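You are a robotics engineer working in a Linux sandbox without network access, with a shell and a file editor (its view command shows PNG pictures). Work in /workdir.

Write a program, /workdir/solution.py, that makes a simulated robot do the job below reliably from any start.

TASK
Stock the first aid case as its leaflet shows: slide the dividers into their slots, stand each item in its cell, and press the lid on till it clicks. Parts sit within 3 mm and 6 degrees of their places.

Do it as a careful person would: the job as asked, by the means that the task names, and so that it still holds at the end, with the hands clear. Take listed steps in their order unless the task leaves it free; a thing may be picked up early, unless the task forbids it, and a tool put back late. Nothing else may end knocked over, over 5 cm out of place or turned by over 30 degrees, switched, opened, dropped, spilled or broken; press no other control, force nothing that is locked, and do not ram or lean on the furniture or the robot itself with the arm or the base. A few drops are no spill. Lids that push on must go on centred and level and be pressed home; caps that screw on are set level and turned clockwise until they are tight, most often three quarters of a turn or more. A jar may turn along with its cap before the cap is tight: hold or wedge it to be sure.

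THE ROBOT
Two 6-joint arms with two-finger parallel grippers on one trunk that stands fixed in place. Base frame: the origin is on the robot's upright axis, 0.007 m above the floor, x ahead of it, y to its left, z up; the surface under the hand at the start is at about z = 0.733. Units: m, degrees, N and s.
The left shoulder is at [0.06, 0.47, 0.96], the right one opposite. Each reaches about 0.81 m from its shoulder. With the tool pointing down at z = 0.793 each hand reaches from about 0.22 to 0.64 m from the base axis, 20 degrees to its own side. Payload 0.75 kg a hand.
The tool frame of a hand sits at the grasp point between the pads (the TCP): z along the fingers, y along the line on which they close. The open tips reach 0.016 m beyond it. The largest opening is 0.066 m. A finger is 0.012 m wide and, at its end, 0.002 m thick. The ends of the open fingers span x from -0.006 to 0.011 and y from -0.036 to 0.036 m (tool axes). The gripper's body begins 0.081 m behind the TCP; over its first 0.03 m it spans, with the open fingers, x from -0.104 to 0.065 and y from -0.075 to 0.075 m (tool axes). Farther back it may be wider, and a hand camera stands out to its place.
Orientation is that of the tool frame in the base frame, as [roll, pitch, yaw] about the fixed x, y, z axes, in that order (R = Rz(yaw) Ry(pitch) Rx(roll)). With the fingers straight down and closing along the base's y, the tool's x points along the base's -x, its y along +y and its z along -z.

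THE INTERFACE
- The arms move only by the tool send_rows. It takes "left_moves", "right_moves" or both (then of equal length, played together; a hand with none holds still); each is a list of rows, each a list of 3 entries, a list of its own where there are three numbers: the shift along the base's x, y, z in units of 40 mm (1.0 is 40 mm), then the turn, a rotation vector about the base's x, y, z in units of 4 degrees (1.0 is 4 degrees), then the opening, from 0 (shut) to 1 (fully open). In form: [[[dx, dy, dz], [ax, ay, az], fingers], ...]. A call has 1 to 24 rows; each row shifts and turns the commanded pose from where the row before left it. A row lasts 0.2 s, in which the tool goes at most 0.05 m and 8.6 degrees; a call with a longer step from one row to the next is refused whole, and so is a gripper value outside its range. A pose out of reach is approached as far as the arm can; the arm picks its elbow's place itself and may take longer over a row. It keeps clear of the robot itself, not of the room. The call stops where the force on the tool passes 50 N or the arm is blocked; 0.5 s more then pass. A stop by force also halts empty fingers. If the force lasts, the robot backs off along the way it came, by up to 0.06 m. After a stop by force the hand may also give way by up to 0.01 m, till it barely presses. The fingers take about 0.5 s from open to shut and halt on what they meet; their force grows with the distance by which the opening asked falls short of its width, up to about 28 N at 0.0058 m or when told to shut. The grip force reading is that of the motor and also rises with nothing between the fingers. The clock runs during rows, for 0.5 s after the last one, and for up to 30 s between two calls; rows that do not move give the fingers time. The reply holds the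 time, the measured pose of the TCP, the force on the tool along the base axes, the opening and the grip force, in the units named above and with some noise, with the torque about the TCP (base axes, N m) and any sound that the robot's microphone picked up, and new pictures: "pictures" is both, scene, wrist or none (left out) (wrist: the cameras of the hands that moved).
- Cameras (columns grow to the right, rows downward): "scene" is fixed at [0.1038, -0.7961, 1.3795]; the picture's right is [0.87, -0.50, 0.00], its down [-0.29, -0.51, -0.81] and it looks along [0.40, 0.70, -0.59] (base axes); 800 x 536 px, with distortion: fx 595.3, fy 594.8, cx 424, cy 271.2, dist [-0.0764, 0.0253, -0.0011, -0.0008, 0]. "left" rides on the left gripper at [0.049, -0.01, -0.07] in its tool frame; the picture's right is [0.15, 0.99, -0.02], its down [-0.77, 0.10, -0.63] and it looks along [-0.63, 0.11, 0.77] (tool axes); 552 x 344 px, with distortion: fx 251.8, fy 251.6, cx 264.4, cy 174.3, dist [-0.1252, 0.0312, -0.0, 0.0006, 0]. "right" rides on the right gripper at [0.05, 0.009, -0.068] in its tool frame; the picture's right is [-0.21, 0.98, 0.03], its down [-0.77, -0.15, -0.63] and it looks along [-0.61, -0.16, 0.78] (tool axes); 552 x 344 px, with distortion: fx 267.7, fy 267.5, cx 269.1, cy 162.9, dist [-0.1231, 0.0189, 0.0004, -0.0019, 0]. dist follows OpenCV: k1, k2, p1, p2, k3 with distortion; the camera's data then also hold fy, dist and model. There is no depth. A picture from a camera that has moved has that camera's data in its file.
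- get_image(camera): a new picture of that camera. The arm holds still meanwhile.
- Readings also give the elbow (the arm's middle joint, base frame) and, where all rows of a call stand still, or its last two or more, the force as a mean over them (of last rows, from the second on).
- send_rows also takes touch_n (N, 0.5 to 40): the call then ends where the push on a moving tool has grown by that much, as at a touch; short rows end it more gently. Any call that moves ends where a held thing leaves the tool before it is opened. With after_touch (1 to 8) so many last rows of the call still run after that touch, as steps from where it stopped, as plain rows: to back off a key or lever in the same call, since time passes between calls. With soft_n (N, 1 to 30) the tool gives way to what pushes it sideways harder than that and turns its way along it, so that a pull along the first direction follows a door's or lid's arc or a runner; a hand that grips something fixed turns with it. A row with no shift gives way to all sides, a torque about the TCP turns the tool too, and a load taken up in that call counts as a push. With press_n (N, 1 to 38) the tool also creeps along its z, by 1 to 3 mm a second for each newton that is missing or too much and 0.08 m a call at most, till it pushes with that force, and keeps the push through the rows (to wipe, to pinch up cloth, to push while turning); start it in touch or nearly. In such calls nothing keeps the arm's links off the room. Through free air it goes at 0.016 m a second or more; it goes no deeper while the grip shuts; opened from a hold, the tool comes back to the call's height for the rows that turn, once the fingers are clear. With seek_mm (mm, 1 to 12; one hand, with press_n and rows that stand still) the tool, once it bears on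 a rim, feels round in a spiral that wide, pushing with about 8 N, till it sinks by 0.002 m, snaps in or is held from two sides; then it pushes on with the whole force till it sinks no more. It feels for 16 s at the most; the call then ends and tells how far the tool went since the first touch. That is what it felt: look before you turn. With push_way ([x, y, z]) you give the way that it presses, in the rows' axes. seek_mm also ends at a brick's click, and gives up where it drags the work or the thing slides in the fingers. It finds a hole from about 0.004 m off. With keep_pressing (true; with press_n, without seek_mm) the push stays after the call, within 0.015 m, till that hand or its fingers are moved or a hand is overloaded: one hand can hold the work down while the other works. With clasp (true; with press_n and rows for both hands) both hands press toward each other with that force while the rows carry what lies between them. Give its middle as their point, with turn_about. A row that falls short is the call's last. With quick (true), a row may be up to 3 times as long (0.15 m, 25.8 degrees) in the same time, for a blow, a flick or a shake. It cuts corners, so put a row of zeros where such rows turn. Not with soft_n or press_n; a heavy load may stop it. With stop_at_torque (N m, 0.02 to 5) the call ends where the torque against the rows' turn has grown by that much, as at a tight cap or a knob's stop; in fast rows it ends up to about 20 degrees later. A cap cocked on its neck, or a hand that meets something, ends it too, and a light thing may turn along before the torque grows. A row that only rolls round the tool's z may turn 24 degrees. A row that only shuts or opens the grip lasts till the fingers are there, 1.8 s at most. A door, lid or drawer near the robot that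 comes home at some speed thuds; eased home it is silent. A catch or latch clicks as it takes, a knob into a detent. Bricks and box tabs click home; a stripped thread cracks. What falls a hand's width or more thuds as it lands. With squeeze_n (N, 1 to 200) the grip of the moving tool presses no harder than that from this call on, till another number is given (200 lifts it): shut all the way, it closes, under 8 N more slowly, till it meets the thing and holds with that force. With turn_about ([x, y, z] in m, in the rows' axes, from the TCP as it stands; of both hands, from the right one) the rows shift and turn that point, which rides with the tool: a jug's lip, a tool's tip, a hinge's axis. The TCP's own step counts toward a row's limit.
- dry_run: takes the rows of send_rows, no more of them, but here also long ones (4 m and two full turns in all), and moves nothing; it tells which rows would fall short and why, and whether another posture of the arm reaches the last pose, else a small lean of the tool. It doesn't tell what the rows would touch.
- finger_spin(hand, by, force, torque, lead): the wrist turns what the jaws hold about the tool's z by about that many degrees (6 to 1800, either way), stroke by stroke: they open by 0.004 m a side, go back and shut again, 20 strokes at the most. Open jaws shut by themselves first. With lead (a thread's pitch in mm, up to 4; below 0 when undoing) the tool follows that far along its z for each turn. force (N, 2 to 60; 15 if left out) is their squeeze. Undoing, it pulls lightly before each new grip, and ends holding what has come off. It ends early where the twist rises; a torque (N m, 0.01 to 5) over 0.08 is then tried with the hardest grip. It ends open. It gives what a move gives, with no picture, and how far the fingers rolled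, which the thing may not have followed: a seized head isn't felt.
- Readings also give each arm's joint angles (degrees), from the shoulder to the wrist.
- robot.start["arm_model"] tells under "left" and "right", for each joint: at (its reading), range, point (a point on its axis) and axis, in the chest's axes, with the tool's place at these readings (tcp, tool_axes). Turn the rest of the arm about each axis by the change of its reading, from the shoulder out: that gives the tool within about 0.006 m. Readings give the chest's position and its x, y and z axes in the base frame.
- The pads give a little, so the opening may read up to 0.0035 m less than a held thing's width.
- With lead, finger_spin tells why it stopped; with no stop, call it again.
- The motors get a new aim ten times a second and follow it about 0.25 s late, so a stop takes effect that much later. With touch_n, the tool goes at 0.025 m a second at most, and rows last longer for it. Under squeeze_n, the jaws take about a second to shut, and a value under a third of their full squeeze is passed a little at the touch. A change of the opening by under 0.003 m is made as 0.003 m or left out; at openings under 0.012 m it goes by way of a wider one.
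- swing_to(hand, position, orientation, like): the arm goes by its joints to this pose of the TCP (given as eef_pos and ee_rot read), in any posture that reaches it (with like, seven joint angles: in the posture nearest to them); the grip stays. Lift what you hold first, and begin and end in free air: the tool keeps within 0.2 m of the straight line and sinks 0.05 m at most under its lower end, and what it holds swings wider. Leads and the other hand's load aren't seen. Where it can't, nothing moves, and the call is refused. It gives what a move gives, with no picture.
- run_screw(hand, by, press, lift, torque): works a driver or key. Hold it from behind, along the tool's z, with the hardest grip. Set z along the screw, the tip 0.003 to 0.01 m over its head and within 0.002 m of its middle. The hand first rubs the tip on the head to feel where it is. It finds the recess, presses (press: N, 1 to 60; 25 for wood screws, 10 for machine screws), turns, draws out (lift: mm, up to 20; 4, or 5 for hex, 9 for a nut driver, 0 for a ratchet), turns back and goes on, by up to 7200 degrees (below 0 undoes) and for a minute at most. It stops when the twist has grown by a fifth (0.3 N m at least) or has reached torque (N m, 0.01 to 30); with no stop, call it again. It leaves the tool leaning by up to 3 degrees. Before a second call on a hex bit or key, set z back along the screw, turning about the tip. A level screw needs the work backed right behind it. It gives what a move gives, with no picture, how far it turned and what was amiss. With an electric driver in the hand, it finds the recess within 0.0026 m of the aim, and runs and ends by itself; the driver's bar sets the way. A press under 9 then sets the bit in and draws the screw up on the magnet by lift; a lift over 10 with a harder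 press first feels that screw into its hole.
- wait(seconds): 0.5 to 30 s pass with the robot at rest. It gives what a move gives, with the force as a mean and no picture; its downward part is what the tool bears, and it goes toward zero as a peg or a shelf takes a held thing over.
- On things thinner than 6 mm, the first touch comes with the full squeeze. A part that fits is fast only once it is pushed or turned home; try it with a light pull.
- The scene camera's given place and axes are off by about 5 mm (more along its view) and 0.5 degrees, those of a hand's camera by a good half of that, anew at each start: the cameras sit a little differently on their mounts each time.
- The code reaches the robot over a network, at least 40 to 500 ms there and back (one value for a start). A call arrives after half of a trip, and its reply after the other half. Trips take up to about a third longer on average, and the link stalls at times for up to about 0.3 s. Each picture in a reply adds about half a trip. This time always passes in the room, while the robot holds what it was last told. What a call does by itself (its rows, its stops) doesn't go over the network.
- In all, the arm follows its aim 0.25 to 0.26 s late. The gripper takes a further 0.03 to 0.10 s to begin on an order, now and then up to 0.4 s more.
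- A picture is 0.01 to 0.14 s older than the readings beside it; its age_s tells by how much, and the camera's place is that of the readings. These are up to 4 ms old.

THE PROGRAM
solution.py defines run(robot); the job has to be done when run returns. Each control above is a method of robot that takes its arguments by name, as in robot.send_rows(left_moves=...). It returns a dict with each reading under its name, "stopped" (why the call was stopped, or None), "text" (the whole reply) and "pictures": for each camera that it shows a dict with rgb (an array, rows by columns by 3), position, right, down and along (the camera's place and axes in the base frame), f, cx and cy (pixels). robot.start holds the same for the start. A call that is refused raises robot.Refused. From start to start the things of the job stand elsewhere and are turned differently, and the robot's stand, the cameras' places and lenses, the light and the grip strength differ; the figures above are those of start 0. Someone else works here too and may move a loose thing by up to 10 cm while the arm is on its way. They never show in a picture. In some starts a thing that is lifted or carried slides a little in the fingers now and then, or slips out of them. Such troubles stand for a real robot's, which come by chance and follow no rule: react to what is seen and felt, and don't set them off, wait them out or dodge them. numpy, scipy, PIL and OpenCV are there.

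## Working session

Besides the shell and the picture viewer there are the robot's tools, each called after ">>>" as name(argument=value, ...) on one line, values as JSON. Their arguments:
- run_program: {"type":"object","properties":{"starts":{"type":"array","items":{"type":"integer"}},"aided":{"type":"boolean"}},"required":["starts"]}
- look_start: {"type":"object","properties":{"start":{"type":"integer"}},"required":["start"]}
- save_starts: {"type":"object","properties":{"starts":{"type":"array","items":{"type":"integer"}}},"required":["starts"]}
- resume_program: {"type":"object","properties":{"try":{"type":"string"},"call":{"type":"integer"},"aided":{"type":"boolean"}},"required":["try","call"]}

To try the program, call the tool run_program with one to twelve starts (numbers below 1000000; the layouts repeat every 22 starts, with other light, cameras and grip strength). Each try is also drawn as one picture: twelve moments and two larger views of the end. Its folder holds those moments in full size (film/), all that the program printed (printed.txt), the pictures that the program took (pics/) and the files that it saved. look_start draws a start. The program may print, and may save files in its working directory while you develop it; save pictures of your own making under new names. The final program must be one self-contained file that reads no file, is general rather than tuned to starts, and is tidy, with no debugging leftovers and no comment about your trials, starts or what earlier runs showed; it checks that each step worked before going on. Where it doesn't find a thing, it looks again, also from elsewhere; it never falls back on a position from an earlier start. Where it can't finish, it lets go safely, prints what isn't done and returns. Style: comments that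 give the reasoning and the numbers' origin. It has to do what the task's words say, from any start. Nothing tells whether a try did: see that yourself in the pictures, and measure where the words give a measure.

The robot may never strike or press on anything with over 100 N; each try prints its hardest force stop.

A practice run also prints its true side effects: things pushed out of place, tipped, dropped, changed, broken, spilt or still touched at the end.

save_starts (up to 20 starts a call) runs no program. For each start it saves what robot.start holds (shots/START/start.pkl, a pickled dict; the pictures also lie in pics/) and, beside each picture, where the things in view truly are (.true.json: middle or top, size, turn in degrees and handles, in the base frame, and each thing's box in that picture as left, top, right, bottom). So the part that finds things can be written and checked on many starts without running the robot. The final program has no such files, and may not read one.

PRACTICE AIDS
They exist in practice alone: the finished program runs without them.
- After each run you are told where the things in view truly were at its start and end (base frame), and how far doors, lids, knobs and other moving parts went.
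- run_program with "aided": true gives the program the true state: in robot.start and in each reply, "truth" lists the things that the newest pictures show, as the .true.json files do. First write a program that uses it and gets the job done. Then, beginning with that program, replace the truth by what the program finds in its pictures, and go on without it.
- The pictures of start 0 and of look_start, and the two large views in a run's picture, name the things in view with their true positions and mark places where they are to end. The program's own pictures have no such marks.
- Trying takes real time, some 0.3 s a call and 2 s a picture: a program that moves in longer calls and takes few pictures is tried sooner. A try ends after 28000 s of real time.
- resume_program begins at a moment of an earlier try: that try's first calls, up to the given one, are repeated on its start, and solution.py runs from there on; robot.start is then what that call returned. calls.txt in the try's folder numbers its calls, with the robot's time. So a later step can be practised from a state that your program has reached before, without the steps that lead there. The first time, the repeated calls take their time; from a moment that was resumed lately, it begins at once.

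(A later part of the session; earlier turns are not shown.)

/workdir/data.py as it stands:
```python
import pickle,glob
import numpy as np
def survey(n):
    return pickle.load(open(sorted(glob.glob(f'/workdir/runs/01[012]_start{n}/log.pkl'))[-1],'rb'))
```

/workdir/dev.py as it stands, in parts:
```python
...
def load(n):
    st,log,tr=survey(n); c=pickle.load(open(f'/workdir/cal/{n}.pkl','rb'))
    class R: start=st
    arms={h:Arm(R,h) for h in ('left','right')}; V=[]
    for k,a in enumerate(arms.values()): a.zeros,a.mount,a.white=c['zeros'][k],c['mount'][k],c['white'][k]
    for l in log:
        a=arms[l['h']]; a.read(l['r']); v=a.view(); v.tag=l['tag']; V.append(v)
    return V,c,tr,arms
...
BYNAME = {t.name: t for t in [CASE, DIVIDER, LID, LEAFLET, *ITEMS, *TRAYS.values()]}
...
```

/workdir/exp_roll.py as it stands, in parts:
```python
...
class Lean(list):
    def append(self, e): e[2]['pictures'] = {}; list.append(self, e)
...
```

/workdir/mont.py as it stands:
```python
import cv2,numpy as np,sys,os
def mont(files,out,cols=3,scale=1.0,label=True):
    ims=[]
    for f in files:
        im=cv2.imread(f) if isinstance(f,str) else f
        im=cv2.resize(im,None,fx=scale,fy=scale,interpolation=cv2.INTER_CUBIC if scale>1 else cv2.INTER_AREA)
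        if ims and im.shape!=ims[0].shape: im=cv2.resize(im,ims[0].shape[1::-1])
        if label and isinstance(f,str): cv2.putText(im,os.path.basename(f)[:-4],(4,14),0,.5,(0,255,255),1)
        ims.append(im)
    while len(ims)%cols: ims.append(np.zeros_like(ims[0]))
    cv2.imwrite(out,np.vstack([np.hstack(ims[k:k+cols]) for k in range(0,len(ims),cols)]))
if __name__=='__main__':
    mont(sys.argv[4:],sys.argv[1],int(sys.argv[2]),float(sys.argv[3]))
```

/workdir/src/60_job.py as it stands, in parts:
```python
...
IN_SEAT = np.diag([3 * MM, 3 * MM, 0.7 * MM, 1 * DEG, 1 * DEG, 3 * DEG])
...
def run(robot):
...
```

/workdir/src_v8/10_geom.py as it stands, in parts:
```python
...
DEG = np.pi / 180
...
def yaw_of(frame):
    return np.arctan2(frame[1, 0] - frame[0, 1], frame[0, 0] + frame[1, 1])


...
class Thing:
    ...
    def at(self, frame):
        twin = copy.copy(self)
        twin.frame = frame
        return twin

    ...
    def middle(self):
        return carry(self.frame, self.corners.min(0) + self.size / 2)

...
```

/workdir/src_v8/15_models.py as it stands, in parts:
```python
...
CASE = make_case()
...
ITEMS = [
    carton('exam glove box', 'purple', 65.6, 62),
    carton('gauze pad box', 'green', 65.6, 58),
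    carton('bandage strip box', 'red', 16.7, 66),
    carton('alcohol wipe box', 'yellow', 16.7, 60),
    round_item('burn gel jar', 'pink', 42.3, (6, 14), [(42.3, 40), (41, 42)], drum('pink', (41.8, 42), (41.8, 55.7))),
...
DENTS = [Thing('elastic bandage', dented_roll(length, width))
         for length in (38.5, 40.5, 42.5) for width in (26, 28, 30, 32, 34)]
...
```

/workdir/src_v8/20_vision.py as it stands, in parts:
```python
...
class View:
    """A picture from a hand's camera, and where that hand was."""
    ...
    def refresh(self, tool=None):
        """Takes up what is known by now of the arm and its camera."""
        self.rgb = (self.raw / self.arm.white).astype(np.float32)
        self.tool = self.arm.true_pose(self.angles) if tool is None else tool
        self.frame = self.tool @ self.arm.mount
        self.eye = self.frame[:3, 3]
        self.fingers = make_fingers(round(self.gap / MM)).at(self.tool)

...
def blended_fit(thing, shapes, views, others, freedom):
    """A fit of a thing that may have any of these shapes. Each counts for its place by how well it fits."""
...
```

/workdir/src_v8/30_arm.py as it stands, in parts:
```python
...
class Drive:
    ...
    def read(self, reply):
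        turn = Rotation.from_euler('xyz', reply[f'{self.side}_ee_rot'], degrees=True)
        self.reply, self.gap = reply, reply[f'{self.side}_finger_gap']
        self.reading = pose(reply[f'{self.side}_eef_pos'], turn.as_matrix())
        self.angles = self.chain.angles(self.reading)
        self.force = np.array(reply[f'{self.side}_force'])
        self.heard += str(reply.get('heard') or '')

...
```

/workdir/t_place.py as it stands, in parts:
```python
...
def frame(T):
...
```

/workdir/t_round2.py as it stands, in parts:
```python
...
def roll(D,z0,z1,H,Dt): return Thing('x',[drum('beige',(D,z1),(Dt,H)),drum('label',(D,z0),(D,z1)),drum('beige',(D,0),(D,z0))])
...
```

```bash
cd /workdir && cat exp_roll.py && cat bset.py && cat t_place.py | head -60 && cat dev.py && cat build.sh
```

```text
# ---- experiment: views of the seated roll ----
FORCE = 2
ROLLS = []
def show(tag, fit, save=True):
    note('   fit', tag, brief(fit.thing.frame), 's%.2f c%.2f n%d' % (fit.support, fit.colouring, fit.count))
def show_all(views, things): pass
class Lean(list):
    def append(self, e): e[2]['pictures'] = {}; list.append(self, e)
_tap_init = Tap.__init__
def _init(self, robot):
    _tap_init(self, robot); self.replies = Lean()
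Tap.__init__ = _init
_inspect = Job.inspect
def inspect(self, arm, seats, distance, leeway=0.0):
    if len(seats) == 1 and seats[0].soft:
        seat = seats[0]; part = self.seated[seat]; rec = dict(call=Dev.calls, tries=self.tries[seat], seat=seat.frame, guess=part.frame, views=[], others=[(t.name, t.frame) for t in self.seated.values() if t is not part], clamp=arm.clamp)
        def keep(tag, view):
            if view is None: return
            case = self.sight_case(view)
            rec['views'].append(dict(tag=tag, seen=case is not None, png=cv2.imencode('.png', view.raw)[1], side=view.arm.side, white=view.arm.white, mount=view.arm.mount, tool=inverse(self.case.frame if case is None else case) @ view.tool, gap=view.gap, focal=view.focal, centre=view.centre, distortion=view.distortion))
        rec['tool'] = inverse(self.case.frame) @ arm.tool
        place = carry(self.case.frame, seat.middle)
        cal = copy.deepcopy(self.tracker.estimate)
        arm.opening = OPEN; arm.play([], free=False, pictures='wrist'); keep('release', arm.view())
        for sight in (5, 0, 0), (25, 60, -30), (25, -60, 30):
            keep('close', self.look(arm, place, 0.14, sight))
        self.tracker.estimate = cal
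        for sight in (25, 30, -30), (15, -45, 15), (35, 0, 30):
            keep('std', self.look(arm, place, 0.2, sight))
        rec['truth'] = arm.robot.get_image(camera='scene')['truth']
        ROLLS.append(rec); pickle.dump(ROLLS, open('roll.pkl', 'wb'))
    _inspect(self, arm, seats, distance, leeway)
Job.inspect = inspect
_put_on = Job.put_on
def put_on(self, arm, seat):
    hover = self.hover
    def hover2(*a):
        r = hover(*a); arm.robot.get_image(camera='scene'); return r
    self.hover = hover2
    try: _put_on(self, arm, seat)
    finally: del self.hover
Job.put_on = put_on
exec(open('/workdir/dev.py').read())
import types
ROLL=ITEMS[6]
def bset():
    out=[]
    for f in pickle.load(open('/workdir/bset.pkl','rb')):
        vs=[]
        for d in f['views']:
            v = View.__new__(View); v.raw = cv2.imdecode(d['png'], 1); v.arm = types.SimpleNamespace(side=d['side'], white=d['white'], mount=d['mount'])
            v.gap, v.focal, v.centre, v.distortion = d['gap'], d['focal'], d['centre'], d['distortion']; v.refresh(d['tool']); vs.append(v)
        out.append(types.SimpleNamespace(**{**f,'views':vs,'others':[BYNAME[n].at(F) for n,F in f['others']]}))
    return out
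def report(tag,E):
    E=np.array(E); d=np.hypot(*E[:,:2].T); print('%-22s n%d mean %s sd %s rms %.2f top %s'%(tag,len(E),E.mean(0),E.std(0),np.sqrt(np.mean(d**2)),np.sort(d)[::-1][:5]))
"""t_place.py RUNS: for each placement of an item, the true offset (frame refined by the dividers) and what vision said -> place.pkl"""
import sys, glob, pickle, re, numpy as np
from scipy.spatial.transform import Rotation as Ro
DIV = np.array([(x, 35.1) for x in (-50, 0, 50, 100)] + [(x, -35.1) for x in (-75, -25, 0, 75)])
SEAT = dict(exa=(-87.5, 35.1), iod=(-25, 35.1), cot=(25, 35.1), col=(75, 35.1), alc=(112.5, 35.1), eye=(-100, -35.1), bur=(-50, -35.1), ban=(-12.5, -35.1), gau=(37.5, -35.1), ela=(100, -35.1))
def frame(T):
    c = [t for t in T if t['name'] == 'first aid case']
    if not c: return None
    c = c[0]; D = np.array([t['centre'][:2] for t in T if 'divider' in t['name']]) @ [1000, 1000j]; C = np.array(c['centre'][:2]) @ [1000, 1000j]
    g = np.linspace(-.5, .5, 7); best = None
    for h in (0, 180):
        x, y, a = (v.ravel() for v in np.meshgrid(g, g, g)); o = C + x + 1j * y; r = np.exp(1j * np.radians(c['yaw'] + h + a))
        e = np.abs(((D - o[:, None]) / r[:, None])[..., None] - DIV @ [1, 1j]).min(2)
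        w = np.exp(-np.minimum(e ** 2, 4).sum(1) / 2 / .45 ** 2)
        if best is None or w.sum() > best[0]: best = w.sum(), w @ o / w.sum(), w @ r / w.sum()
    return best[1], best[2] / abs(best[2])
def nums(l): return np.array(l[l.index('[') + 1:l.index(']')].split(), float)
if __name__ == '__main__':
  out = []
  for pat in sys.argv[1:]:
    for d in sorted(glob.glob(f'/workdir/runs/{pat}*')):
        try: L = open(d + '/log.txt').read().split('\n'); start, R = pickle.load(open(d + '/replies.pkl', 'rb'))
        except Exception: continue
        cur = None
        for l in L:
            w = l.split()
            if len(w) < 3: continue
            if w[1] == 'take': cur = dict(run=d.split('/')[-1], name=w[2][:3], side='left' if ' left ' in l else 'right', take=int(w[0]), seen=[], misses=[]) if w[2][:3] in SEAT else None
            elif cur and w[1] in ('feel', 'settle'): cur['misses'].append((int(w[0]), nums(l)))
            elif cur and w[1] == 'weight': cur['release'] = int(w[0])
            elif cur and w[1] == 'gap': cur['gap'] = float(w[2]); cur['grip'] = int(w[0])
            elif w[1] == 'CHECKPOINT': cur = None
            elif cur and w[1] == 'SEAT':
                cur['seen'].append(nums(l)[:3])
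                if len(cur['seen']) == 1:
                    def at(k):
                        T = R[k - 1][2].get('truth') or []; t = [t for t in T if t['name'][:3] == cur['name']]
                        return np.array(t[0]['centre']) * 1000 if t else None
                    F = frame(R[int(w[0]) - 1][2].get('truth') or [])
                    if F is None or at(int(w[0])) is None: continue
                    loc = lambda p: np.nan if p is None else (p[:2] @ [1, 1j] - F[0]) / F[1] - np.dot(SEAT[cur['name']], [1, 1j])
                    r = R[cur['release'] - 1][2]; M = Ro.from_euler('xyz', r[cur['side'] + '_ee_rot'], degrees=True).as_matrix()
                    cur.update(true=loc(at(int(w[0]))), before=loc(at(cur['release'])), yaxis=M[:2, 1] @ [1, 1j] / F[1], lean=np.degrees(np.arctan2(-M[2, 0], -M[2, 2])), miss=cur['misses'][-1][1][:2] @ [1, 1j] / F[1])
                    out.append(cur)
  pickle.dump(out, open('/workdir/place.pkl', 'wb')); print(len(out))
import glob,time,pickle,sys
for _f in sorted(glob.glob('/workdir/src/*.py')): exec(compile(open(_f).read(),_f,'exec'))
from data import survey
from mont import mont
np.set_printoptions(precision=2,suppress=True,linewidth=200)
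def draw(view,things,others=(),scale=1,col=(0,0,255)):
    im=cv2.resize(view.raw[...,::-1].copy(),None,fx=scale,fy=scale,interpolation=cv2.INTER_CUBIC)
    for t in things:
        o=Outline(view,t,[x for x in list(things)+list(others) if x is not t])
        if o.count:
            for u in o.pixels: cv2.circle(im,tuple(np.round((u+.5)*scale-.5).astype(int).tolist()),int(scale>2),col,-1)
    return im
def camframe(p): return pose(p['position'],Rotation.from_matrix(np.array([p['right'],p['down'],p['along']]).T).as_matrix())
def load(n):
    st,log,tr=survey(n); c=pickle.load(open(f'/workdir/cal/{n}.pkl','rb'))
    class R: start=st
    arms={h:Arm(R,h) for h in ('left','right')}; V=[]
    for k,a in enumerate(arms.values()): a.zeros,a.mount,a.white=c['zeros'][k],c['mount'][k],c['white'][k]
    for l in log:
        a=arms[l['h']]; a.read(l['r']); v=a.view(); v.tag=l['tag']; V.append(v)
    return V,c,tr,arms
def shape_terms(o,thing,variants,h):
    """pixels per unit of each parameter"""
    P=carry(inverse(thing.frame),o.points); A,B=thing.edge_ends[:,0],thing.edge_ends[:,1]
    t=np.clip(((P[:,None]-A)*(B-A)).sum(2)/((B-A)**2).sum(1),0,1); k=np.linalg.norm(A+t[...,None]*(B-A)-P[:,None],axis=2).argmin(1); t=t[np.arange(len(P)),k]
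    idx=[];off=0
    for so in thing.solids:
        idx.append(off+np.abs(so.edge_ends[:,:,None]-so.corners).sum(3).argmin(2)); off+=len(so.corners)
    idx=np.concatenate(idx)[k]; out=[]
    for w in variants:
        d=(w.corners-thing.corners)/h; out.append((((d[idx[:,0]]*(1-t[:,None])+d[idx[:,1]]*t[:,None])@thing.frame[:3,:3].T)*o.terms[:,:3]).sum(1))
    return np.array(out).T
def fit_shape(maker,p,inst,rounds=(4,3,2,2),fixed=(),prior=3.):
    """inst: list of [frame,views,others,freedom]; last fitted frames are returned"""
    keys=[k for k in p if k not in fixed]; p=dict(p); cur=[i[0] for i in inst]; am=[np.zeros(i[3].shape[1]) for i in inst]
    for R in rounds:
        th=maker(**p); var=[maker(**{**p,k:p[k]+.05}) for k in keys]; N=np.eye(len(keys))/prior**2; b=np.zeros(len(keys)); sup=[]; back=[]
        for j,(F,views,others,fr) in enumerate(inst):
            t=th.at(nudged(F,fr@am[j])); os=[o for v in views if (o:=Outline(v,t,others)).count]
            if not os: back.append(None); continue
            off,fo=map(np.concatenate,zip(*(o.search(R) for o in os))); A=np.concatenate([o.terms for o in os])@fr; S=np.concatenate([shape_terms(o,t,var,.05) for o in os])
            off=off+A@am[j]; x=am[j]
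            for it in range(4):
                w=fo*4*min(1,40*len(os)/len(fo))/(1+((off-A@x)/(R*.3))**2); Ni=np.linalg.inv(A.T@(A*w[:,None])+np.eye(A.shape[1])); x=Ni@A.T@(w*off)
            C=S.T@(A*w[:,None]); N+=S.T@(S*w[:,None])-C@Ni@C.T; b+=S.T@(w*off)-C@x; sup.append((fo*np.exp(-((off-A@x)/1.2)**2)).mean()); back.append((x,Ni@C.T))
        d=np.linalg.solve(N,b)
        for j,k in enumerate(back):
            if k: am[j]=k[0]-k[1]@d; cur[j]=nudged(inst[j][0],inst[j][3]@am[j])
        for k,x in zip(keys,d): p[k]=round(float(p[k]+x),2)
    print(len(sup),'support %.2f'%np.mean(sup),p,np.sqrt(np.diag(np.linalg.inv(N))))
    return p,cur
BYNAME = {t.name: t for t in [CASE, DIVIDER, LID, LEAFLET, *ITEMS, *TRAYS.values()]}
def fits(folder, *tags):
    """the fits that a try has shown, with their views rebuilt"""
    import types
    for f in pickle.load(open(f'/workdir/runs/{folder}/fits.pkl', 'rb')):
        if tags and f['tag'] not in tags: continue
        vs = []
        for d in f['views']:
            v = View.__new__(View); v.raw = cv2.imdecode(d['png'], 1); v.arm = types.SimpleNamespace(side=d['side'], white=d['white'], mount=d['mount'])
            v.gap, v.focal, v.centre, v.distortion = d['gap'], d['focal'], d['centre'], d['distortion']; v.refresh(d['tool']); vs.append(v)
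        yield types.SimpleNamespace(**{**f, 'views': vs, 'thing': BYNAME[f['name']].at(f['frame']), 'others': [BYNAME[n].at(F) for n, F in f['others']], 'folder': folder})
#!/bin/sh
# build.sh dev | final
cd /workdir
if [ "$1" = final ]; then cat src/*.py | grep -v '#DEV$' > solution.py; else cat src/*.py tail_dev.py $2 > solution.py; fi
python3 -m py_compile solution.py && wc -l solution.py
```

```bash
cd /workdir && cat src/20_vision.py
```

```text
# ----------------------------------------------------------------------------
# Seeing: known shapes are matched to the pictures' edges; colour only tells them apart
# ----------------------------------------------------------------------------

# Hue and its leeway (degrees), least and most saturation, with the case's white as neutral.
COLOURS = {
    'white': (0, 180, 0.0, 0.16), 'rib': (0, 180, 0.0, 0.3), 'finger': (0, 180, 0.0, 1.0),
    'clear': (0, 180, 0.0, 0.35), 'label': (0, 180, 0.0, 0.3),
    'grey': (0, 180, 0.0, 0.09), 'black': (0, 180, 0.0, 0.25), 'orange': (23, 11, 0.45, 1.0),
    'red': (2, 11, 0.37, 1.0), 'pink': (322, 26, 0.17, 0.55), 'brown': (16, 12, 0.27, 0.8),
    'beige': (39, 13, 0.17, 0.42), 'yellow': (51, 12, 0.3, 1.0), 'green': (127, 14, 0.23, 1.0),
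    'teal': (181, 14, 0.33, 1.0), 'blue': (217, 11, 0.33, 1.0), 'purple': (273, 14, 0.21, 1.0),
}
DARKNESS = {'finger': 2, 'rib': 1}      # darker than the background, and than white
GRID = 1.5 * MM                         # of the maps seen from above


def sample(image, pixels, method=cv2.INTER_LINEAR):
    """The image's values at a two-dimensional array of pixel positions."""
    return cv2.remap(image, pixels.astype(np.float32), None, method, borderMode=cv2.BORDER_REPLICATE)


def likeness(rgb, colour):
    """How well each pixel goes with the colour, from 0 to 1."""
    hue, saturation, _ = cv2.split(cv2.cvtColor(np.maximum(rgb, 0) + np.float32(6), cv2.COLOR_RGB2HSV))
    middle, leeway, least, most = COLOURS[colour]
    off_hue = np.maximum(np.abs(wrap(hue - middle, 360)) - leeway, 0) / 10
    off_saturation = np.maximum(np.maximum(least - saturation, saturation - most), 0) / 0.08
    return np.exp(-off_hue ** 2 - off_saturation ** 2)


class View:
    """A picture from a hand's camera, and where that hand was."""

    def __init__(self, arm, picture):
        self.arm, self.angles, self.gap = arm, arm.angles, arm.gap
        self.raw = np.asarray(picture['rgb'])
        self.focal = np.array([picture['f'], picture['fy']])
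        self.centre = np.array([picture['cx'], picture['cy']])
        self.distortion = np.array(picture['dist'], float)
        self.refresh()

    def refresh(self, tool=None):
        """Takes up what is known by now of the arm and its camera."""
        self.rgb = (self.raw / self.arm.white).astype(np.float32)
        self.tool = self.arm.true_pose(self.angles) if tool is None else tool
        self.frame = self.tool @ self.arm.mount
        self.eye = self.frame[:3, 3]
        self.fingers = make_fingers(round(self.gap / MM)).at(self.tool)

    def project(self, points):
        local = carry(inverse(self.frame), points)
        x, y = np.moveaxis(local[..., :2] / np.maximum(local[..., 2:], 1e-4), -1, 0)
        k1, k2, p1, p2, k3 = self.distortion
        r2 = np.minimum(x * x + y * y, 3.0)     # the lens model holds only a little beyond the corners
        gain = 1 + r2 * (k1 + r2 * (k2 + r2 * k3)) + 2 * (p1 * np.clip(y, -2, 2) + p2 * np.clip(x, -2, 2))
        return np.stack([x * gain + p2 * r2, y * gain + p1 * r2], -1) * self.focal + self.centre

    def rays(self, pixels):
        flat = cv2.undistortPointsIter(((pixels - self.centre) / self.focal).reshape(-1, 1, 2), np.eye(3),
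                                       self.distortion, None, None, (3, 20, 1e-7))[:, 0]
        return unit(np.c_[flat, np.ones(len(flat))]) @ self.frame[:3, :3].T

    def holds(self, pixels, border=3):
        return np.all((pixels > border) & (pixels < np.array(self.raw.shape[1::-1]) - 1 - border), -1)

    def open_sight(self):
        """At a quarter of the picture's size: 1 where the fingers aren't in the way."""
        pixels = np.stack(np.meshgrid(*[np.arange(0.0, size, 4) for size in self.raw.shape[1::-1]]), -1)
        clear = np.isinf(cast([self.fingers], self.eye, self.rays(pixels))[0])
        return cv2.erode(clear.reshape(pixels.shape[:2]).astype(np.float32), np.ones((3, 3)))

    def rectified(self, points):
        """The picture drawn on a grid of points, and where it really shows them."""
        pixels = self.project(points)
        return sample(self.rgb, pixels), sample(self.open_sight, pixels / 4) * self.holds(pixels)


class Outline:
    """Points on the edges of a thing that show in a view, some pixels apart."""

    def __init__(self, view, thing, others):
        self.view, self.count = view, 0
        ends = thing.outline(view.eye)
        lengths = np.linalg.norm(np.cross(*unit(ends - view.eye).swapaxes(0, 1)), axis=1) * view.focal[0]
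        points, along = spaced(ends, lengths, np.clip(lengths.sum() / 300, 2, 6))
        pixels = view.project(points)
        inside = view.holds(pixels)
        if not inside.any():
            return
        points, along, pixels = points[inside], along[inside], pixels[inside]
        slopes = (view.project(points[:, None] + 1e-5 * np.eye(3)) - pixels[:, None]) / 1e-5
        normals = unit(np.einsum('nk,nkj->nj', along, slopes))[:, ::-1] * [1, -1]
        across = pixels + np.array([-1.5, -0.1, 0.1, 1.5])[:, None, None] * normals
        hiders = [] if thing.name == 'fingers' else [view.fingers, *others]
        depths, colours = (a.reshape(4, -1) for a in cast([thing], view.eye, view.rays(across)))
        hidden = cast(hiders, view.eye, view.rays(pixels + (across[::3] - pixels) * 2))[0].reshape(2, -1)
        distances = np.linalg.norm(points - view.eye, axis=1)
        # An edge shows where the colour changes or the surface bends, unless another lies too near.
        bent = np.abs(depths[0] + depths[3] - 2 * distances) > 0.5 * distances / view.focal[0]
        keep = (depths[1:3].max(0) > distances - MM) & (depths[1:3].min(0) > distances - 3 * MM)
        keep &= (hidden.min(0) > distances) & (colours[0] == colours[1]) & (colours[2] == colours[3])
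        keep &= (bent | (colours[0] != colours[3])) & np.all(colours != 'hidden', 0) & np.any(colours != '', 0)
        keep &= (colours[0] != colours[3]) | ~np.isin(colours[0], list(DARKNESS))
        self.count, self.pixels, self.normals = keep.sum(), pixels[keep], normals[keep]
        self.colours, self.points = colours[::3, keep], points[keep]
        shifts = np.einsum('nkj,nj->nk', slopes[keep], self.normals)
        self.terms = np.c_[shifts, np.cross(self.points - thing.place, shifts)]     # pixels per step

    def edges(self, reach):
        """Along each normal: offsets, the contrast of an edge there (or 0), and how well its colours fit."""
        offsets = np.arange(-reach - 1.5, reach + 1.6, 0.5)
        strips = sample(self.view.rgb, self.pixels[:, None] + offsets[:, None] * self.normals[:, None],
                        cv2.INTER_CUBIC)
        change = ndimage.gaussian_filter1d(strips, 1.2, axis=1, order=1, mode='nearest')[:, 3:-3]
        contrast = np.linalg.norm(change, axis=2)
        fitting = np.ones_like(contrast)
        for before, after in set(zip(*self.colours)):
            rows = (self.colours[0] == before) & (self.colours[1] == after)
            for colour, other, part in ((before, after, slice(0, -6)), (after, before, slice(6, None))):
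                like = likeness(strips[rows, part], colour or other)
                fitting[rows] *= 0.2 + 0.8 * (like if colour else 1 - like)
            fitting[rows] *= change[rows].sum(2) * (DARKNESS.get(before, 0) - DARKNESS.get(after, 0)) >= 0
        low, peak, high = contrast[:, :-2], contrast[:, 1:-1], contrast[:, 2:]
        between = np.clip(0.25 * (low - high) / np.minimum(low - 2 * peak + high, -1e-6), -0.25, 0.25)
        return offsets[4:-4] + between, peak * ((peak >= high) & (peak > low) & (peak > 3)), fitting[:, 1:-1]

    def search(self, reach):
        """How far along each normal the likeliest edge lies, and how well its colours fit (0 for none)."""
        offsets, contrast, fitting = self.edges(reach)
        best = np.arange(self.count), (np.sqrt(contrast) * fitting * np.exp(-(offsets / reach) ** 2 / 2)).argmax(1)
        return offsets[best], fitting[best] * (contrast[best] > 0)


def outlines_of(thing, views, others):
    return [outline for view in views if (outline := Outline(view, thing, others)).count]


def spaced(ends, lengths, spacing):
    """Evenly spaced points on line segments, and the segments' directions there."""
    totals = np.cumsum(lengths)
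    marks = np.arange(spacing / 2, totals[-1], spacing)
    edge = np.searchsorted(totals, marks)
    along = ends[edge, 1] - ends[edge, 0]
    return ends[edge, 0] + along * ((totals[edge] - marks) / lengths[edge])[:, None], unit(along)


ON_TABLE = np.diag([10 * MM, 10 * MM, 1.5 * MM, 0, 0, 10 * DEG])
ANYHOW = np.diag(spread(20 * MM, 5 * DEG))


class Fit:
    """A thing moved till its edges lie on those in the views.

    The columns of `freedom` are the steps by which its pose may be off. `support` is the share of
    its outline that the pictures confirm, `covariance` how well that fixes its pose.
    """

    def __init__(self, thing, views, others=(), freedom=ON_TABLE, reaches=(5, 3, 2), amounts=(0,) * 6):
        self.views, self.others, self.thing = views, others, thing.at(nudged(thing.frame, freedom @ amounts))
        self.guess = thing.frame  #DEV
        for reach in reaches:
            self.support, self.merit, self.count, self.covariance = 0.0, 0.0, 0, freedom @ freedom.T
            if not (outlines := outlines_of(self.thing, views, others)):
                return
            terms = np.concatenate([outline.terms for outline in outlines]) @ freedom
            offsets, fitting = map(np.concatenate, zip(*(outline.search(reach) for outline in outlines)))
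            offsets, self.count = offsets + terms @ amounts, len(terms)
            # Neighbours err alike, so a view counts as 40 points at most, good to half a pixel.
            worth = (fitting > 0) * min(1, 40 * len(outlines) / self.count) / 0.5 ** 2
            for scale in np.array([0.6, 0.4, 0.3, 0.2, 0.2]) * reach:
                weights = worth / (1 + ((offsets - terms @ amounts) / scale) ** 2)
                normal = terms.T @ (terms * weights[:, None]) + np.eye(6)
                amounts = np.linalg.solve(normal, terms.T @ (weights * offsets))
            self.thing.frame = nudged(thing.frame, freedom @ amounts)
            self.covariance = freedom @ np.linalg.solve(normal, freedom.T)
            hits = np.exp(-((offsets - terms @ amounts) / 1.2) ** 2) / (self.count + 5)
            self.support, self.merit = hits @ (fitting > 0), hits @ np.sqrt(fitting) - unlikelihood(amounts)

    def colouring(self):
        """How well the pixels that the thing covers go with its colours. Glare leaves that open."""
        total, count = 0.0, 1e-9
        for view in self.views:
            for colour, rgb in covered(view, self.thing, self.others).items():
                glare = (rgb * view.arm.white).max(1) > 245
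                total, count = total + np.maximum(likeness(rgb[None], colour), 0.6 * glare).sum(), count + len(rgb)
        return total / count

    @property
    def quality(self):
        return self.support * self.colouring

    @property
    def evidence(self):
        """Also counts how much is in view, as any straight edge confirms a sliver of a big thing."""
        return (self.support - 0.25) * self.colouring * self.count

    @property
    def confirmed(self):
        """Stray edges alone give a support of 0.2 to 0.4; a clear outline makes up for washed-out colours."""
        return self.support > 0.42 and self.colouring > np.interp(self.support, (0.42, 0.6, 0.72), (0.57, 0.4, 0.2))


def unlikelihood(amounts):
    return 0.015 * np.log1p(np.square(amounts)).sum(-1)


def best_fit(thing, views, others, freedom):
    """A fit that isn't caught by stray edges: a swarm of poses settles on ever less blurred ones."""
    starts = [np.zeros(6)]
    if outlines := outlines_of(thing, views, others):
        terms = np.concatenate([outline.terms for outline in outlines]) @ freedom
        reach = int(np.clip(2 * np.linalg.norm(terms, axis=1).mean(), 8, 48))
        _, contrast, fitting = map(np.concatenate, zip(*(outline.edges(reach) for outline in outlines)))
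        chance = np.random.default_rng(0)
        rows = chance.permutation(len(terms))[:250]
        terms, marks = terms[rows], np.pad(np.sqrt(fitting * np.minimum(contrast / 8, 1))[rows], ((0, 0), (9, 9)))
        swarms = chance.normal(size=(6, 200, 6)) * np.linspace(0.4, 1.4, 6)[:, None, None]
        for blur in np.geomspace(reach / 5, 0.8, 12):
            size = 2 * int(3 * blur) + 1
            hill = np.exp(-np.linspace(-1.5, 1.5, size) ** 2)[None] - 1
            blurred = ndimage.grey_dilation(marks, structure=hill, mode='constant')
            cells = np.clip((2 * swarms @ terms.T + marks.shape[1] / 2).astype(int), 0, marks.shape[1] - 1)
            scores = blurred[np.arange(len(terms)), cells].mean(2) - unlikelihood(swarms)
            fittest = np.take_along_axis(swarms, np.argsort(-scores)[:, :20, None], 1)
            scatter = np.linalg.cholesky(np.linalg.inv(12 * terms.T @ terms / len(terms) / blur ** 2 + 4 * np.eye(6)))
            swarms = np.tile(fittest, (1, 10, 1)) + chance.normal(size=swarms.shape) @ scatter.T
        for start in fittest[np.argsort(-scores.max(1))[:4], 0]:
            if np.all(np.abs((starts - start) @ terms.T).mean(1) > 0.7):
                starts.append(start)
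    return max((Fit(thing, views, others, freedom, (4, 3, 2), start) for start in starts), key=lambda fit: fit.merit)


def blended_fit(thing, shapes, views, others, freedom):
    """A fit of a thing that may have any of these shapes. Each counts for its place by how well it fits."""
    fits = [best_fit(shape.at(thing.frame), views, others, freedom) for shape in shapes]
    weights = np.exp([fit.merit / 0.03 for fit in fits])
    best, middle = fits[weights.argmax()], np.average([fit.thing.middle for fit in fits], 0, weights)
    best.thing = thing.at(pose(middle - best.thing.middle) @ best.thing.frame)
    return best


def covered(view, thing, others=()):
    """For each of the thing's colours, samples of the picture where that colour should show."""
    corners = np.clip(view.project(carry(thing.frame, thing.corners)), 0, np.array(view.raw.shape[1::-1]) - 1)
    pixels = np.stack(np.meshgrid(*np.linspace(corners.min(0), corners.max(0), 36).T), -1)
    rays = view.rays(pixels)
    depths, colours = cast([thing], view.eye, rays)
    shown = (depths < cast([view.fingers, *others], view.eye, rays)[0]) & (colours != 'hidden')
    rgb = sample(view.rgb, pixels).reshape(-1, 3)
    return {colour: rgb[shown & (colours == colour)] for colour in set(colours[shown])}


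class Scan:
    """Looks for shapes in a square of the table, in the views redrawn as from above.

    A thing's top edges fall on each other in all views when these are drawn at the edges' height.
    """

    def __init__(self, views, middle, half_width):
        self.views, self.levels = views, {}
        steps = np.arange(-half_width, half_width, GRID)
        self.places = np.stack(np.meshgrid(middle[0] + steps, middle[1] + steps, indexing='ij'), -1)

    def level(self, height):
        """Each view at that height with its share in each cell, and the edges' mean orientation."""
        key = round(height / (2 * MM))
        if key not in self.levels:
            points = np.dstack([self.places, np.full(self.places.shape[:2], key * 2 * MM)])
            images, shown = zip(*(view.rectified(points) for view in self.views))
            shares = (np.array(shown) / (np.sum(shown, 0) + 0.4)).astype(np.float32)
            edges = 0
            for image, share in zip(images, shares):
                smooth = cv2.GaussianBlur(np.log(image + 25), (0, 0), 0.7)
                slope = cv2.Sobel(smooth, -1, 0, 1) + 1j * cv2.Sobel(smooth, -1, 1, 0)
                edges = edges + share * (slope ** 2).sum(2) / ((np.abs(slope) ** 2).sum(2) + 0.1)
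            self.levels[key] = images, shares, cv2.GaussianBlur(np.dstack([edges.real, edges.imag]), (0, 0), 0.8)
        return self.levels[key]

    @staticmethod
    def summed(image, offsets, weights):
        """For each cell, the weighted sum of the image at these offsets (complex) from it."""
        cells = np.round(np.array([offsets.real, offsets.imag]) / GRID).astype(int)
        half = np.abs(cells).max(1, keepdims=True)
        kernel = np.zeros(2 * half[:, 0] + 1, np.float32)
        np.add.at(kernel, tuple(cells + half), weights)
        return cv2.filter2D(image, -1, kernel, borderType=cv2.BORDER_CONSTANT)

    def candidates(self, thing, yaws, count):
        """The likeliest poses of the thing, which is given at its height over the base's origin."""
        eye, sign = 1000 * UP, thing.sign.at(thing.frame)
        ends = sign.outline(eye)
        rim, along = spaced(ends, np.linalg.norm(np.diff(ends[..., :2], axis=1)[:, 0], axis=1), GRID)
        beside = rim + np.array([-0.5, 0.5])[:, None, None] * MM * unit(np.cross(along, UP))
        depths, colours = (a.reshape(2, -1) for a in cast([sign], eye, unit(beside.reshape(-1, 3) - eye)))
        tops = np.maximum(eye[2] - depths, 0)
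        shows = (colours[0] != colours[1]) | (np.abs(tops[0] - tops[1]) > 4 * MM)
        shows &= np.abs(tops.max(0) - rim[:, 2]) < MM
        rim, normals = rim[shows], unit(along[shows, :2]) @ [1j, -1]
        layers = [(rim[part, :2] @ [1, 1j], normals[part] ** 2 / len(rim), self.level(rim[part, 2].mean())[2])
                  for part in by_height(rim, 8 * MM)]
        body = sign.inner_points
        fills = []
        for part in by_height(body, 12 * MM):
            images, shares, _ = self.level(body[part, 2].mean())
            like = sum(share * likeness(image, thing.colour) for image, share in zip(images, shares))
            fills.append((body[part, :2] @ [1, 1j], like))
        scores = []
        for turn in np.exp(1j * np.asarray(yaws)):
            edges = sum(self.summed(image[..., 0], points * turn, (weights * turn ** 2).real)
                        + self.summed(image[..., 1], points * turn, (weights * turn ** 2).imag)
                        for points, weights, image in layers)
            colour = sum(self.summed(like, points * turn, 1 / len(body)) for points, like in fills)
            scores.append(edges * (0.05 + colour))
        best, which = np.max(scores, 0), np.argmax(scores, 0)
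        peaks = np.argwhere((best == ndimage.maximum_filter(best, 11)) & (best > 0))
        peaks = sorted(map(tuple, peaks), key=lambda cell: -best[cell])[:count]
        self.scores = [best[cell] for cell in peaks]  #DEV
        return [thing.at(upright(*self.places[cell], 0, yaws[which[cell]]) @ thing.frame) for cell in peaks]


def by_height(points, step):
    """Masks that sort the points into layers from the top down; scant layers are left out."""
    layers = ((points[:, 2].max() - points[:, 2]) // step).astype(int)
    return [layers == k for k in np.flatnonzero(np.bincount(layers) > 0.1 * len(points))]
```

```bash
cd /workdir && cat src/15_models.py
```

```text
# ----------------------------------------------------------------------------
# The hand and the kit. Sizes are in mm, as measured on them with the hands' cameras.
# Each part's origin is in the middle of its foot.
# ----------------------------------------------------------------------------

DOWN = np.diag([-1.0, 1.0, -1.0])       # fingers down, the hand's camera toward the robot
TIP = np.array([3.5, 0, 16]) * MM       # the middle of the fingers' ends, in the tool's frame
# The gripper's rail, motor and spare bracket, each with some 4 mm added for safety.
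HAND = (block('hidden', span(76), span(158), (-115, -77)), block('hidden', span(68), span(76), (-230, -115)),
        block('hidden', (-108, -34), span(52), (-144, -86)))
CAMERA = (block('hidden', span(28), span(26), (-24, 2)),)      # in its own frame
DECK = Thing('deck', [block('hidden', (0, 180), span(1400), (0, 835))], np.eye(4))      # that the arms stand on


def hand_pose(place, heading, lean=0.0, sideways=0.0):
    """The tool pointing down, its tip swung by `lean` toward `heading`; it closes across that."""
    turn = pose(turn=(0, 0, heading)) @ pose(turn=(sideways, 0, 0)) @ pose(turn=(0, -lean, 0))
    return pose(place, turn[:3, :3] @ DOWN)


def lean_of(tools):
    return np.arctan2(-tools[..., 2, 0], -tools[..., 2, 2])


@functools.lru_cache(maxsize=None)
def make_fingers(gap):
    """In the tool's frame. The fingers are wedges, and only their tips close on each other."""
    wedge = [(x, y, 16) for x in (-1.3, 8.4) for y in (0, 2.2)]
    wedge += [(x, y, -40) for x in (-21.1, 19.9) for y in (5.4, 25.8)]
    root = [(x, y, -40) for x in (-21.1, 21) for y in (5.4, 26)]
    root += [(x, y, z) for x in (-27, 29) for y in (6, 29) for z in (-47, -81)]
    return Thing('fingers', [Solid(colour, [(x, side * (gap / 2 + y), z) for x, y, z in corners])
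                             for side in (-1, 1) for colour, corners in (('finger', wedge), ('hidden', root))])


PLAY = 11 * MM      # by which the fingers are wider apart than what they go round


class Part(Thing):
    """A thing to be handled, with all poses of the tool (`grips`, in its frame) that can hold it.

    A hold is the place that the fingers' ends pass by `depth`, the hand's heading (degrees), the
    width there, and how much less it is liked than the best. The hand may lean in each, also
    `sideways`. `turns` are the rotations that leave the part looking the same, and `falls` the
    axes about which it can topple. It is held with `squeeze` newtons at most, and weighs about `weight`.
    """

    def __init__(self, name, solids, holds, sideways=(0,), depth=0, turns=2, falls='', squeeze=200, weight=0.3):
        super().__init__(name, solids)
        self.kind = self.squeezed = self
        self.squeeze, self.weight = squeeze, weight
        self.give = 0.0         # by how much it is narrower in the fingers
        self.turns = np.array([upright(0, 0, 0, 2 * np.pi * k / turns) for k in range(turns)])
        self.rests = [np.eye(4)]
        for axis in falls:
            turn = pose(turn=np.eye(3)['xy'.index(axis)] * 90 * DEG)
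            corners = carry(turn, self.corners)
            self.rests.append(pose(-corners.min(0) - np.ptp(corners, axis=0) * [0.5, 0.5, 0]) @ turn)
        ways = np.array([(*place, *rest, lean, side) for place, *rest in holds
                         for lean in range(-140, 141, 5) for side in sideways])
        self.grips = np.array([hand_pose(way[:3] * MM, *way[[3, 6, 7]] * DEG) for way in ways])
        self.grips = self.grips @ pose(depth * MM * UP - TIP)
        self.widths, self.drawbacks = ways[:, 4] * MM, ways[:, 5]
        # Fingers that lean sideways need more room on their way down.
        self.openings = self.widths + PLAY + 3 * depth * MM * np.abs(ways[:, 7] * DEG)
        self.plain = (ways[:, 5] == 0) & np.isin(ways[:, 6], (0, 15, 25, 35, 40, 45, 50)) & (ways[:, 7] % 10 == 0)

    @property
    def soft(self):
        return self.kind.give > 0

    @property
    def dented(self):
        return self.solids is not self.kind.solids


PITCH, UNITS = 25, 10           # each row of the case is ten units long, with slots between them
ROW = 35.1                      # from the spine's middle to a row's
FLOOR, RIM = 6, 36              # heights in the case
FAR, NEAR = 1, -1               # the rows; the near one lies along the wall with the label


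def make_case():
    """x runs to the right and y away from the label; grey ribs with chamfers form the slots."""
    length, width = 249.6, 128.2    # inside
    solids = [block('white', span(length), span(width), (2.6, FLOOR))]
    holds = [((side * 128.3, y, 21), 90, 7, 1.5) for side in (-1, 1) for y in (-45, -25, 25)]       # end walls
    for k in range(UNITS):
        left, right = (k - UNITS / 2) * PITCH + np.array([1.85, PITCH - 1.85])
        profile = [(x, z) for x in (left, right) for z in (FLOOR, RIM - 3)]
        profile += [(left + 1.6, RIM), (right - 1.6, RIM)]
        for ys in (span(20), (width / 2 - 4.4, width / 2), (-width / 2, 4.4 - width / 2)):
            solids.append(Solid('rib', [(x, y, z) for y in ys for x, z in profile]))
        if k:
            solids.append(block('white', (left - 5.3, left + 1.6), span(12.2), (FLOOR, RIM)))
        holds.append((((left + right) / 2, 0, 18), 0, 20, abs(k - 4.5) / 4))                    # spine
    for side in (-1, 1):
        for out, zs in ((np.array([0, 2.5]), (2.6, RIM)), (np.array([2.5, 7]), (26.6, 27.2))):  # wall, flange
            solids.append(block('white', span(length + 2 * out[1]), side * (width / 2 + out), zs))
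            solids.append(block('white', side * (length / 2 + out), span(width + 2 * out[0]), zs))
    return Part('case', solids, holds)


def carton(name, colour, length, height):
    """Held above the case's rim and its own middle, gently enough for card; a thin one also by its faces."""
    holds = [((0, 0, 37), 0, 43.6, 0), ((0, 0, height - 12), 0, 43.6, 0.4)]
    holds += [((0, 0, 49), 90, length, 0.6)] * (length < 20)
    solids = [block(shade, span(length), span(43.6), np.multiply(zs, height))
              for shade, zs in ((colour, (0.3, 1)), ('label', (0.1, 0.3)), (colour, (0, 0.1)))]
    return Part(name, solids, holds, (-15, -7, 0, 7, 15), falls='xy', squeeze=5)


def round_item(name, colour, width, band, top, *cap, squeeze=7):
    """The label has a white `band` between these heights; `top` gives the body's upper rings."""
    solids = [drum(colour, (width, band[1]), *top), drum('label', (width, band[0]), (width, band[1])),
              drum(colour, (width - 8 * bool(cap), 0), (width - 3 * bool(cap), band[0])), *cap]
    holds = [((0, 0, 37), 0, width, 0), ((0, 0, 43), 0, width, 0.4)]
    return Part(name, solids, holds, turns=24, falls='y', squeeze=squeeze)


def dented_roll(length, width):
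    """The roll is so soft that even the lightest grip leaves it dented, with an oval top to go by."""
    ends, half = drum('beige', (width, 42), (width, 54)).corners / MM, ((length - width) / 2, 0, 0)
    top = np.r_[ends - half, ends + half]
    foot = np.r_[top[top[:, 2] < 43], drum('beige', (41.6, 0), (41.6, 10)).corners / MM]
    return Solid('beige', top), Solid('hidden', foot)


def make_bandage():
    roll = round_item('elastic bandage', 'beige', 41.6, (20.3, 34.8), [(41.6, 55)], squeeze=1.1)
    roll.give, roll.squeezed = 19 * MM, copy.copy(roll)
    Thing.__init__(roll.squeezed, roll.name, dented_roll(40.6, 30))
    roll.squeezed.turns = DIVIDER.turns
    return roll


def make_tray(xs, ys):
    return Thing('tray', [block('white', xs, ys, (6, 8))])


CASE = make_case()
DIVIDER = Part('divider', [block('orange', span(2.9), span(57), (0, 28.6)),
                           block('orange', span(2.9), span(25.4), (28.6, 43.7))],
               [((0, 0, 30), 90, 2.9, 0), ((0, 0, 36), 90, 2.9, 0.4), ((0, 0, 37), 0, 25.4, 4)],
               falls='y', weight=0.05)
ITEMS = [
    carton('exam glove box', 'purple', 65.6, 62),
    carton('gauze pad box', 'green', 65.6, 58),
    carton('bandage strip box', 'red', 16.7, 66),
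    carton('alcohol wipe box', 'yellow', 16.7, 60),
    round_item('burn gel jar', 'pink', 42.3, (6, 14), [(42.3, 40), (41, 42)], drum('pink', (41.8, 42), (41.8, 55.7))),
    round_item('cotton ball jar', 'grey', 42.3, (6, 14), [(42.3, 41), (41, 43)],
               drum('grey', (41.8, 43), (41.8, 55.7))),
    make_bandage(),
    round_item('cold spray can', 'teal', 40, (6.5, 16.8), [(40, 49), (37, 53)], drum('teal', (38, 53), (38, 72.2))),
    round_item('eye wash bottle', 'blue', 39.6, (5.5, 15.6), [(39.6, 45.6), (33.6, 50.2)],
               drum('blue', (25.6, 50.2), (25.6, 67.9))),
    round_item('iodine bottle', 'brown', 38.6, (6.1, 16.3), [(38.6, 46.8), (34, 52.6)],
               drum('black', (23.7, 52.6), (23.7, 69.9))),
]
DENTS = [Thing('elastic bandage', dented_roll(length, width))
         for length in (38.5, 40.5, 42.5) for width in (26, 28, 30, 32, 34)]
LID = Part('lid', [bevelled('green', span(99.6), span(15.5), (75.2, 86.5), 1.7)]
           + [bevelled('green', (side * 39, side * 49.8), span(15.5), (56.7, 78.2), 1.7) for side in (-1, 1)]
           + [block('clear', span(262.7), span(140), (0, 58.4))],
           [((0, 0, 80), 0, 15.5, 0)], range(-30, 31, 10), depth=12, weight=2.5)
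LID.sign = Thing('lid', LID.solids[:3])
LID_SEAT = pose((0, 0, 27 * MM))     # on the case's flange
TRAY_FLOOR = 4 * MM
TRAYS = {'left': make_tray(span(284), span(254)), 'right': make_tray(span(290), span(318))}     # roughly

SHEET = pose(turn=(60 * DEG, 0, 0))     # the leaflet leans back; y runs up the sheet
PANEL = SHEET @ pose((134.5 * MM, 64.3 * MM, 0))     # its drawing of the stocked case from above
PANEL_SCALE = 0.464
LEAFLET = Thing('leaflet', [Solid(colour, carry(SHEET, list(itertools.product(*sides)))) for colour, *sides in (
    ('white', span(421.4), (0, 301), (-1, 0)), ('rib', (73.3, 195.8), (31.4, 97.2), (0, 0.1)))])
LEAFLET.sign = Thing('leaflet', [block('white', span(421), (0, 24), (0, 6))])
# Till they have been seen, things may stand anywhere round the case, and the leaflet behind it.
UNSEEN = Thing('unseen', [block('hidden', span(1400), span(700), (0, 95)),
                          Solid('hidden', [(x, y, z) for x in span(560) for y, z in ((100, 0), (250, 270), (400, 0))])])
# The items' colours in print, over the mean red, green and blue of the whole drawing.
INKS = {'purple': (1.14, 0.99, 1.31), 'green': (0.92, 1.20, 0.96), 'red': (1.26, 0.76, 0.69),
        'yellow': (1.33, 1.25, 0.70), 'pink': (1.36, 1.05, 1.21), 'grey': (0.99, 1.00, 1.04),
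        'beige': (0.94, 0.88, 0.78), 'teal': (0.61, 1.09, 1.14), 'blue': (0.62, 0.82, 1.14),
        'brown': (0.77, 0.70, 0.67)}
```

```bash
cd /workdir && cat > rset.py <<'EOF'
exec(open('/workdir/dev.py').read())
import types, t_place
ROLL=ITEMS[6]
def rset(pat='081'):
    out=[]
    for d in sorted(glob.glob(f'/workdir/runs/{pat}_*/roll.pkl')):
        for f in pickle.load(open(d,'rb')):
            F=t_place.frame(f['truth']); t=[t for t in f['truth'] if t['name'][:3]=='ela']
            if F is None or not t: print('no truth',d); continue
            p=(np.array(t[0]['centre'][:2])@[1000,1000j]-F[0])/F[1]
            vs=[]
            for e in f['views']:
                v = View.__new__(View); v.raw = cv2.imdecode(e['png'], 1); v.arm = types.SimpleNamespace(side=e['side'], white=e['white'], mount=e['mount'])
                v.gap, v.focal, v.centre, v.distortion = e['gap'], e['focal'], e['centre'], e['distortion']; v.refresh(e['tool']); v.tag=e['tag']; v.seen=e['seen']; vs.append(v)
            out.append(types.SimpleNamespace(**{**f,'run':d.split('/')[-2],'t':t[0],'true':np.array([p.real,p.imag])-f['seat'][:2,3]*1000,'views':vs,'others':[BYNAME[n].at(F_) for n,F_ in f['others']]}))
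    return out
def report(tag,E):
    E=np.array(E); d=np.hypot(*E[:,:2].T); print('%-22s n%d mean %s sd %s rms %.2f top %s'%(tag,len(E),E.mean(0),E.std(0),np.sqrt(np.mean(d**2)),np.sort(d)[::-1][:5]))
EOF
cat > t_r1.py <<'EOF'
exec(open('/workdir/rset.py').read())
from multiprocessing import Pool
S=rset()
def one(k):
    s=S[k]; part=ROLL.squeezed.at(s.guess); others=[CASE.at(np.eye(4)),*s.others]; r={}
    std=[v for v in s.views if v.tag=='std' and v.seen]; close=[v for v in s.views if v.tag=='close' and v.seen]; rel=[v for v in s.views if v.tag=='release' and v.seen]
    for tag,vs in (('std2',std[:2]),('std3',std),('close',close),('rel',rel),('all',std+close)):
        if vs:
            f=blended_fit(part,DENTS,vs,others,IN_SEAT); r[tag]=np.r_[(f.thing.middle[:2]-s.seat[:2,3])*1000,f.support]
    return r
with Pool(8) as P: R=P.map(one,range(len(S)))
for s,r in zip(S,R):
    print(s.run[-3:],s.tries,'clamp %.1f'%(s.clamp*1000),'true',s.true,np.array(s.t['size'])*1000,'yaw%4.0f'%(yaw_of(s.guess)/DEG),*[f'{k} {v}' for k,v in r.items()])
for tag in ('std2','std3','close','rel','all'):
    report(tag,[r[tag][:2]-s.true for s,r in zip(S,R) if tag in r])
report('true',[s.true for s in S])
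EOF
nproc; time python3 t_r1.py
```

```text
2Traceback (most recent call last):
  File "/workdir/t_r1.py", line 13, in <module>
    print(s.run[-3:],s.tries,'clamp %.1f'%(s.clamp*1000),'true',s.true,np.array(s.t['size'])*1000,'yaw%4.0f'%(yaw_of(s.guess)/DEG),*[f'{k} {v}' for k,v in r.items()])
                                                                                ~~~^^^^^^^^
KeyError: 'size'

real	3m12.734s
user	6m6.372s
sys	0m1.176s
```

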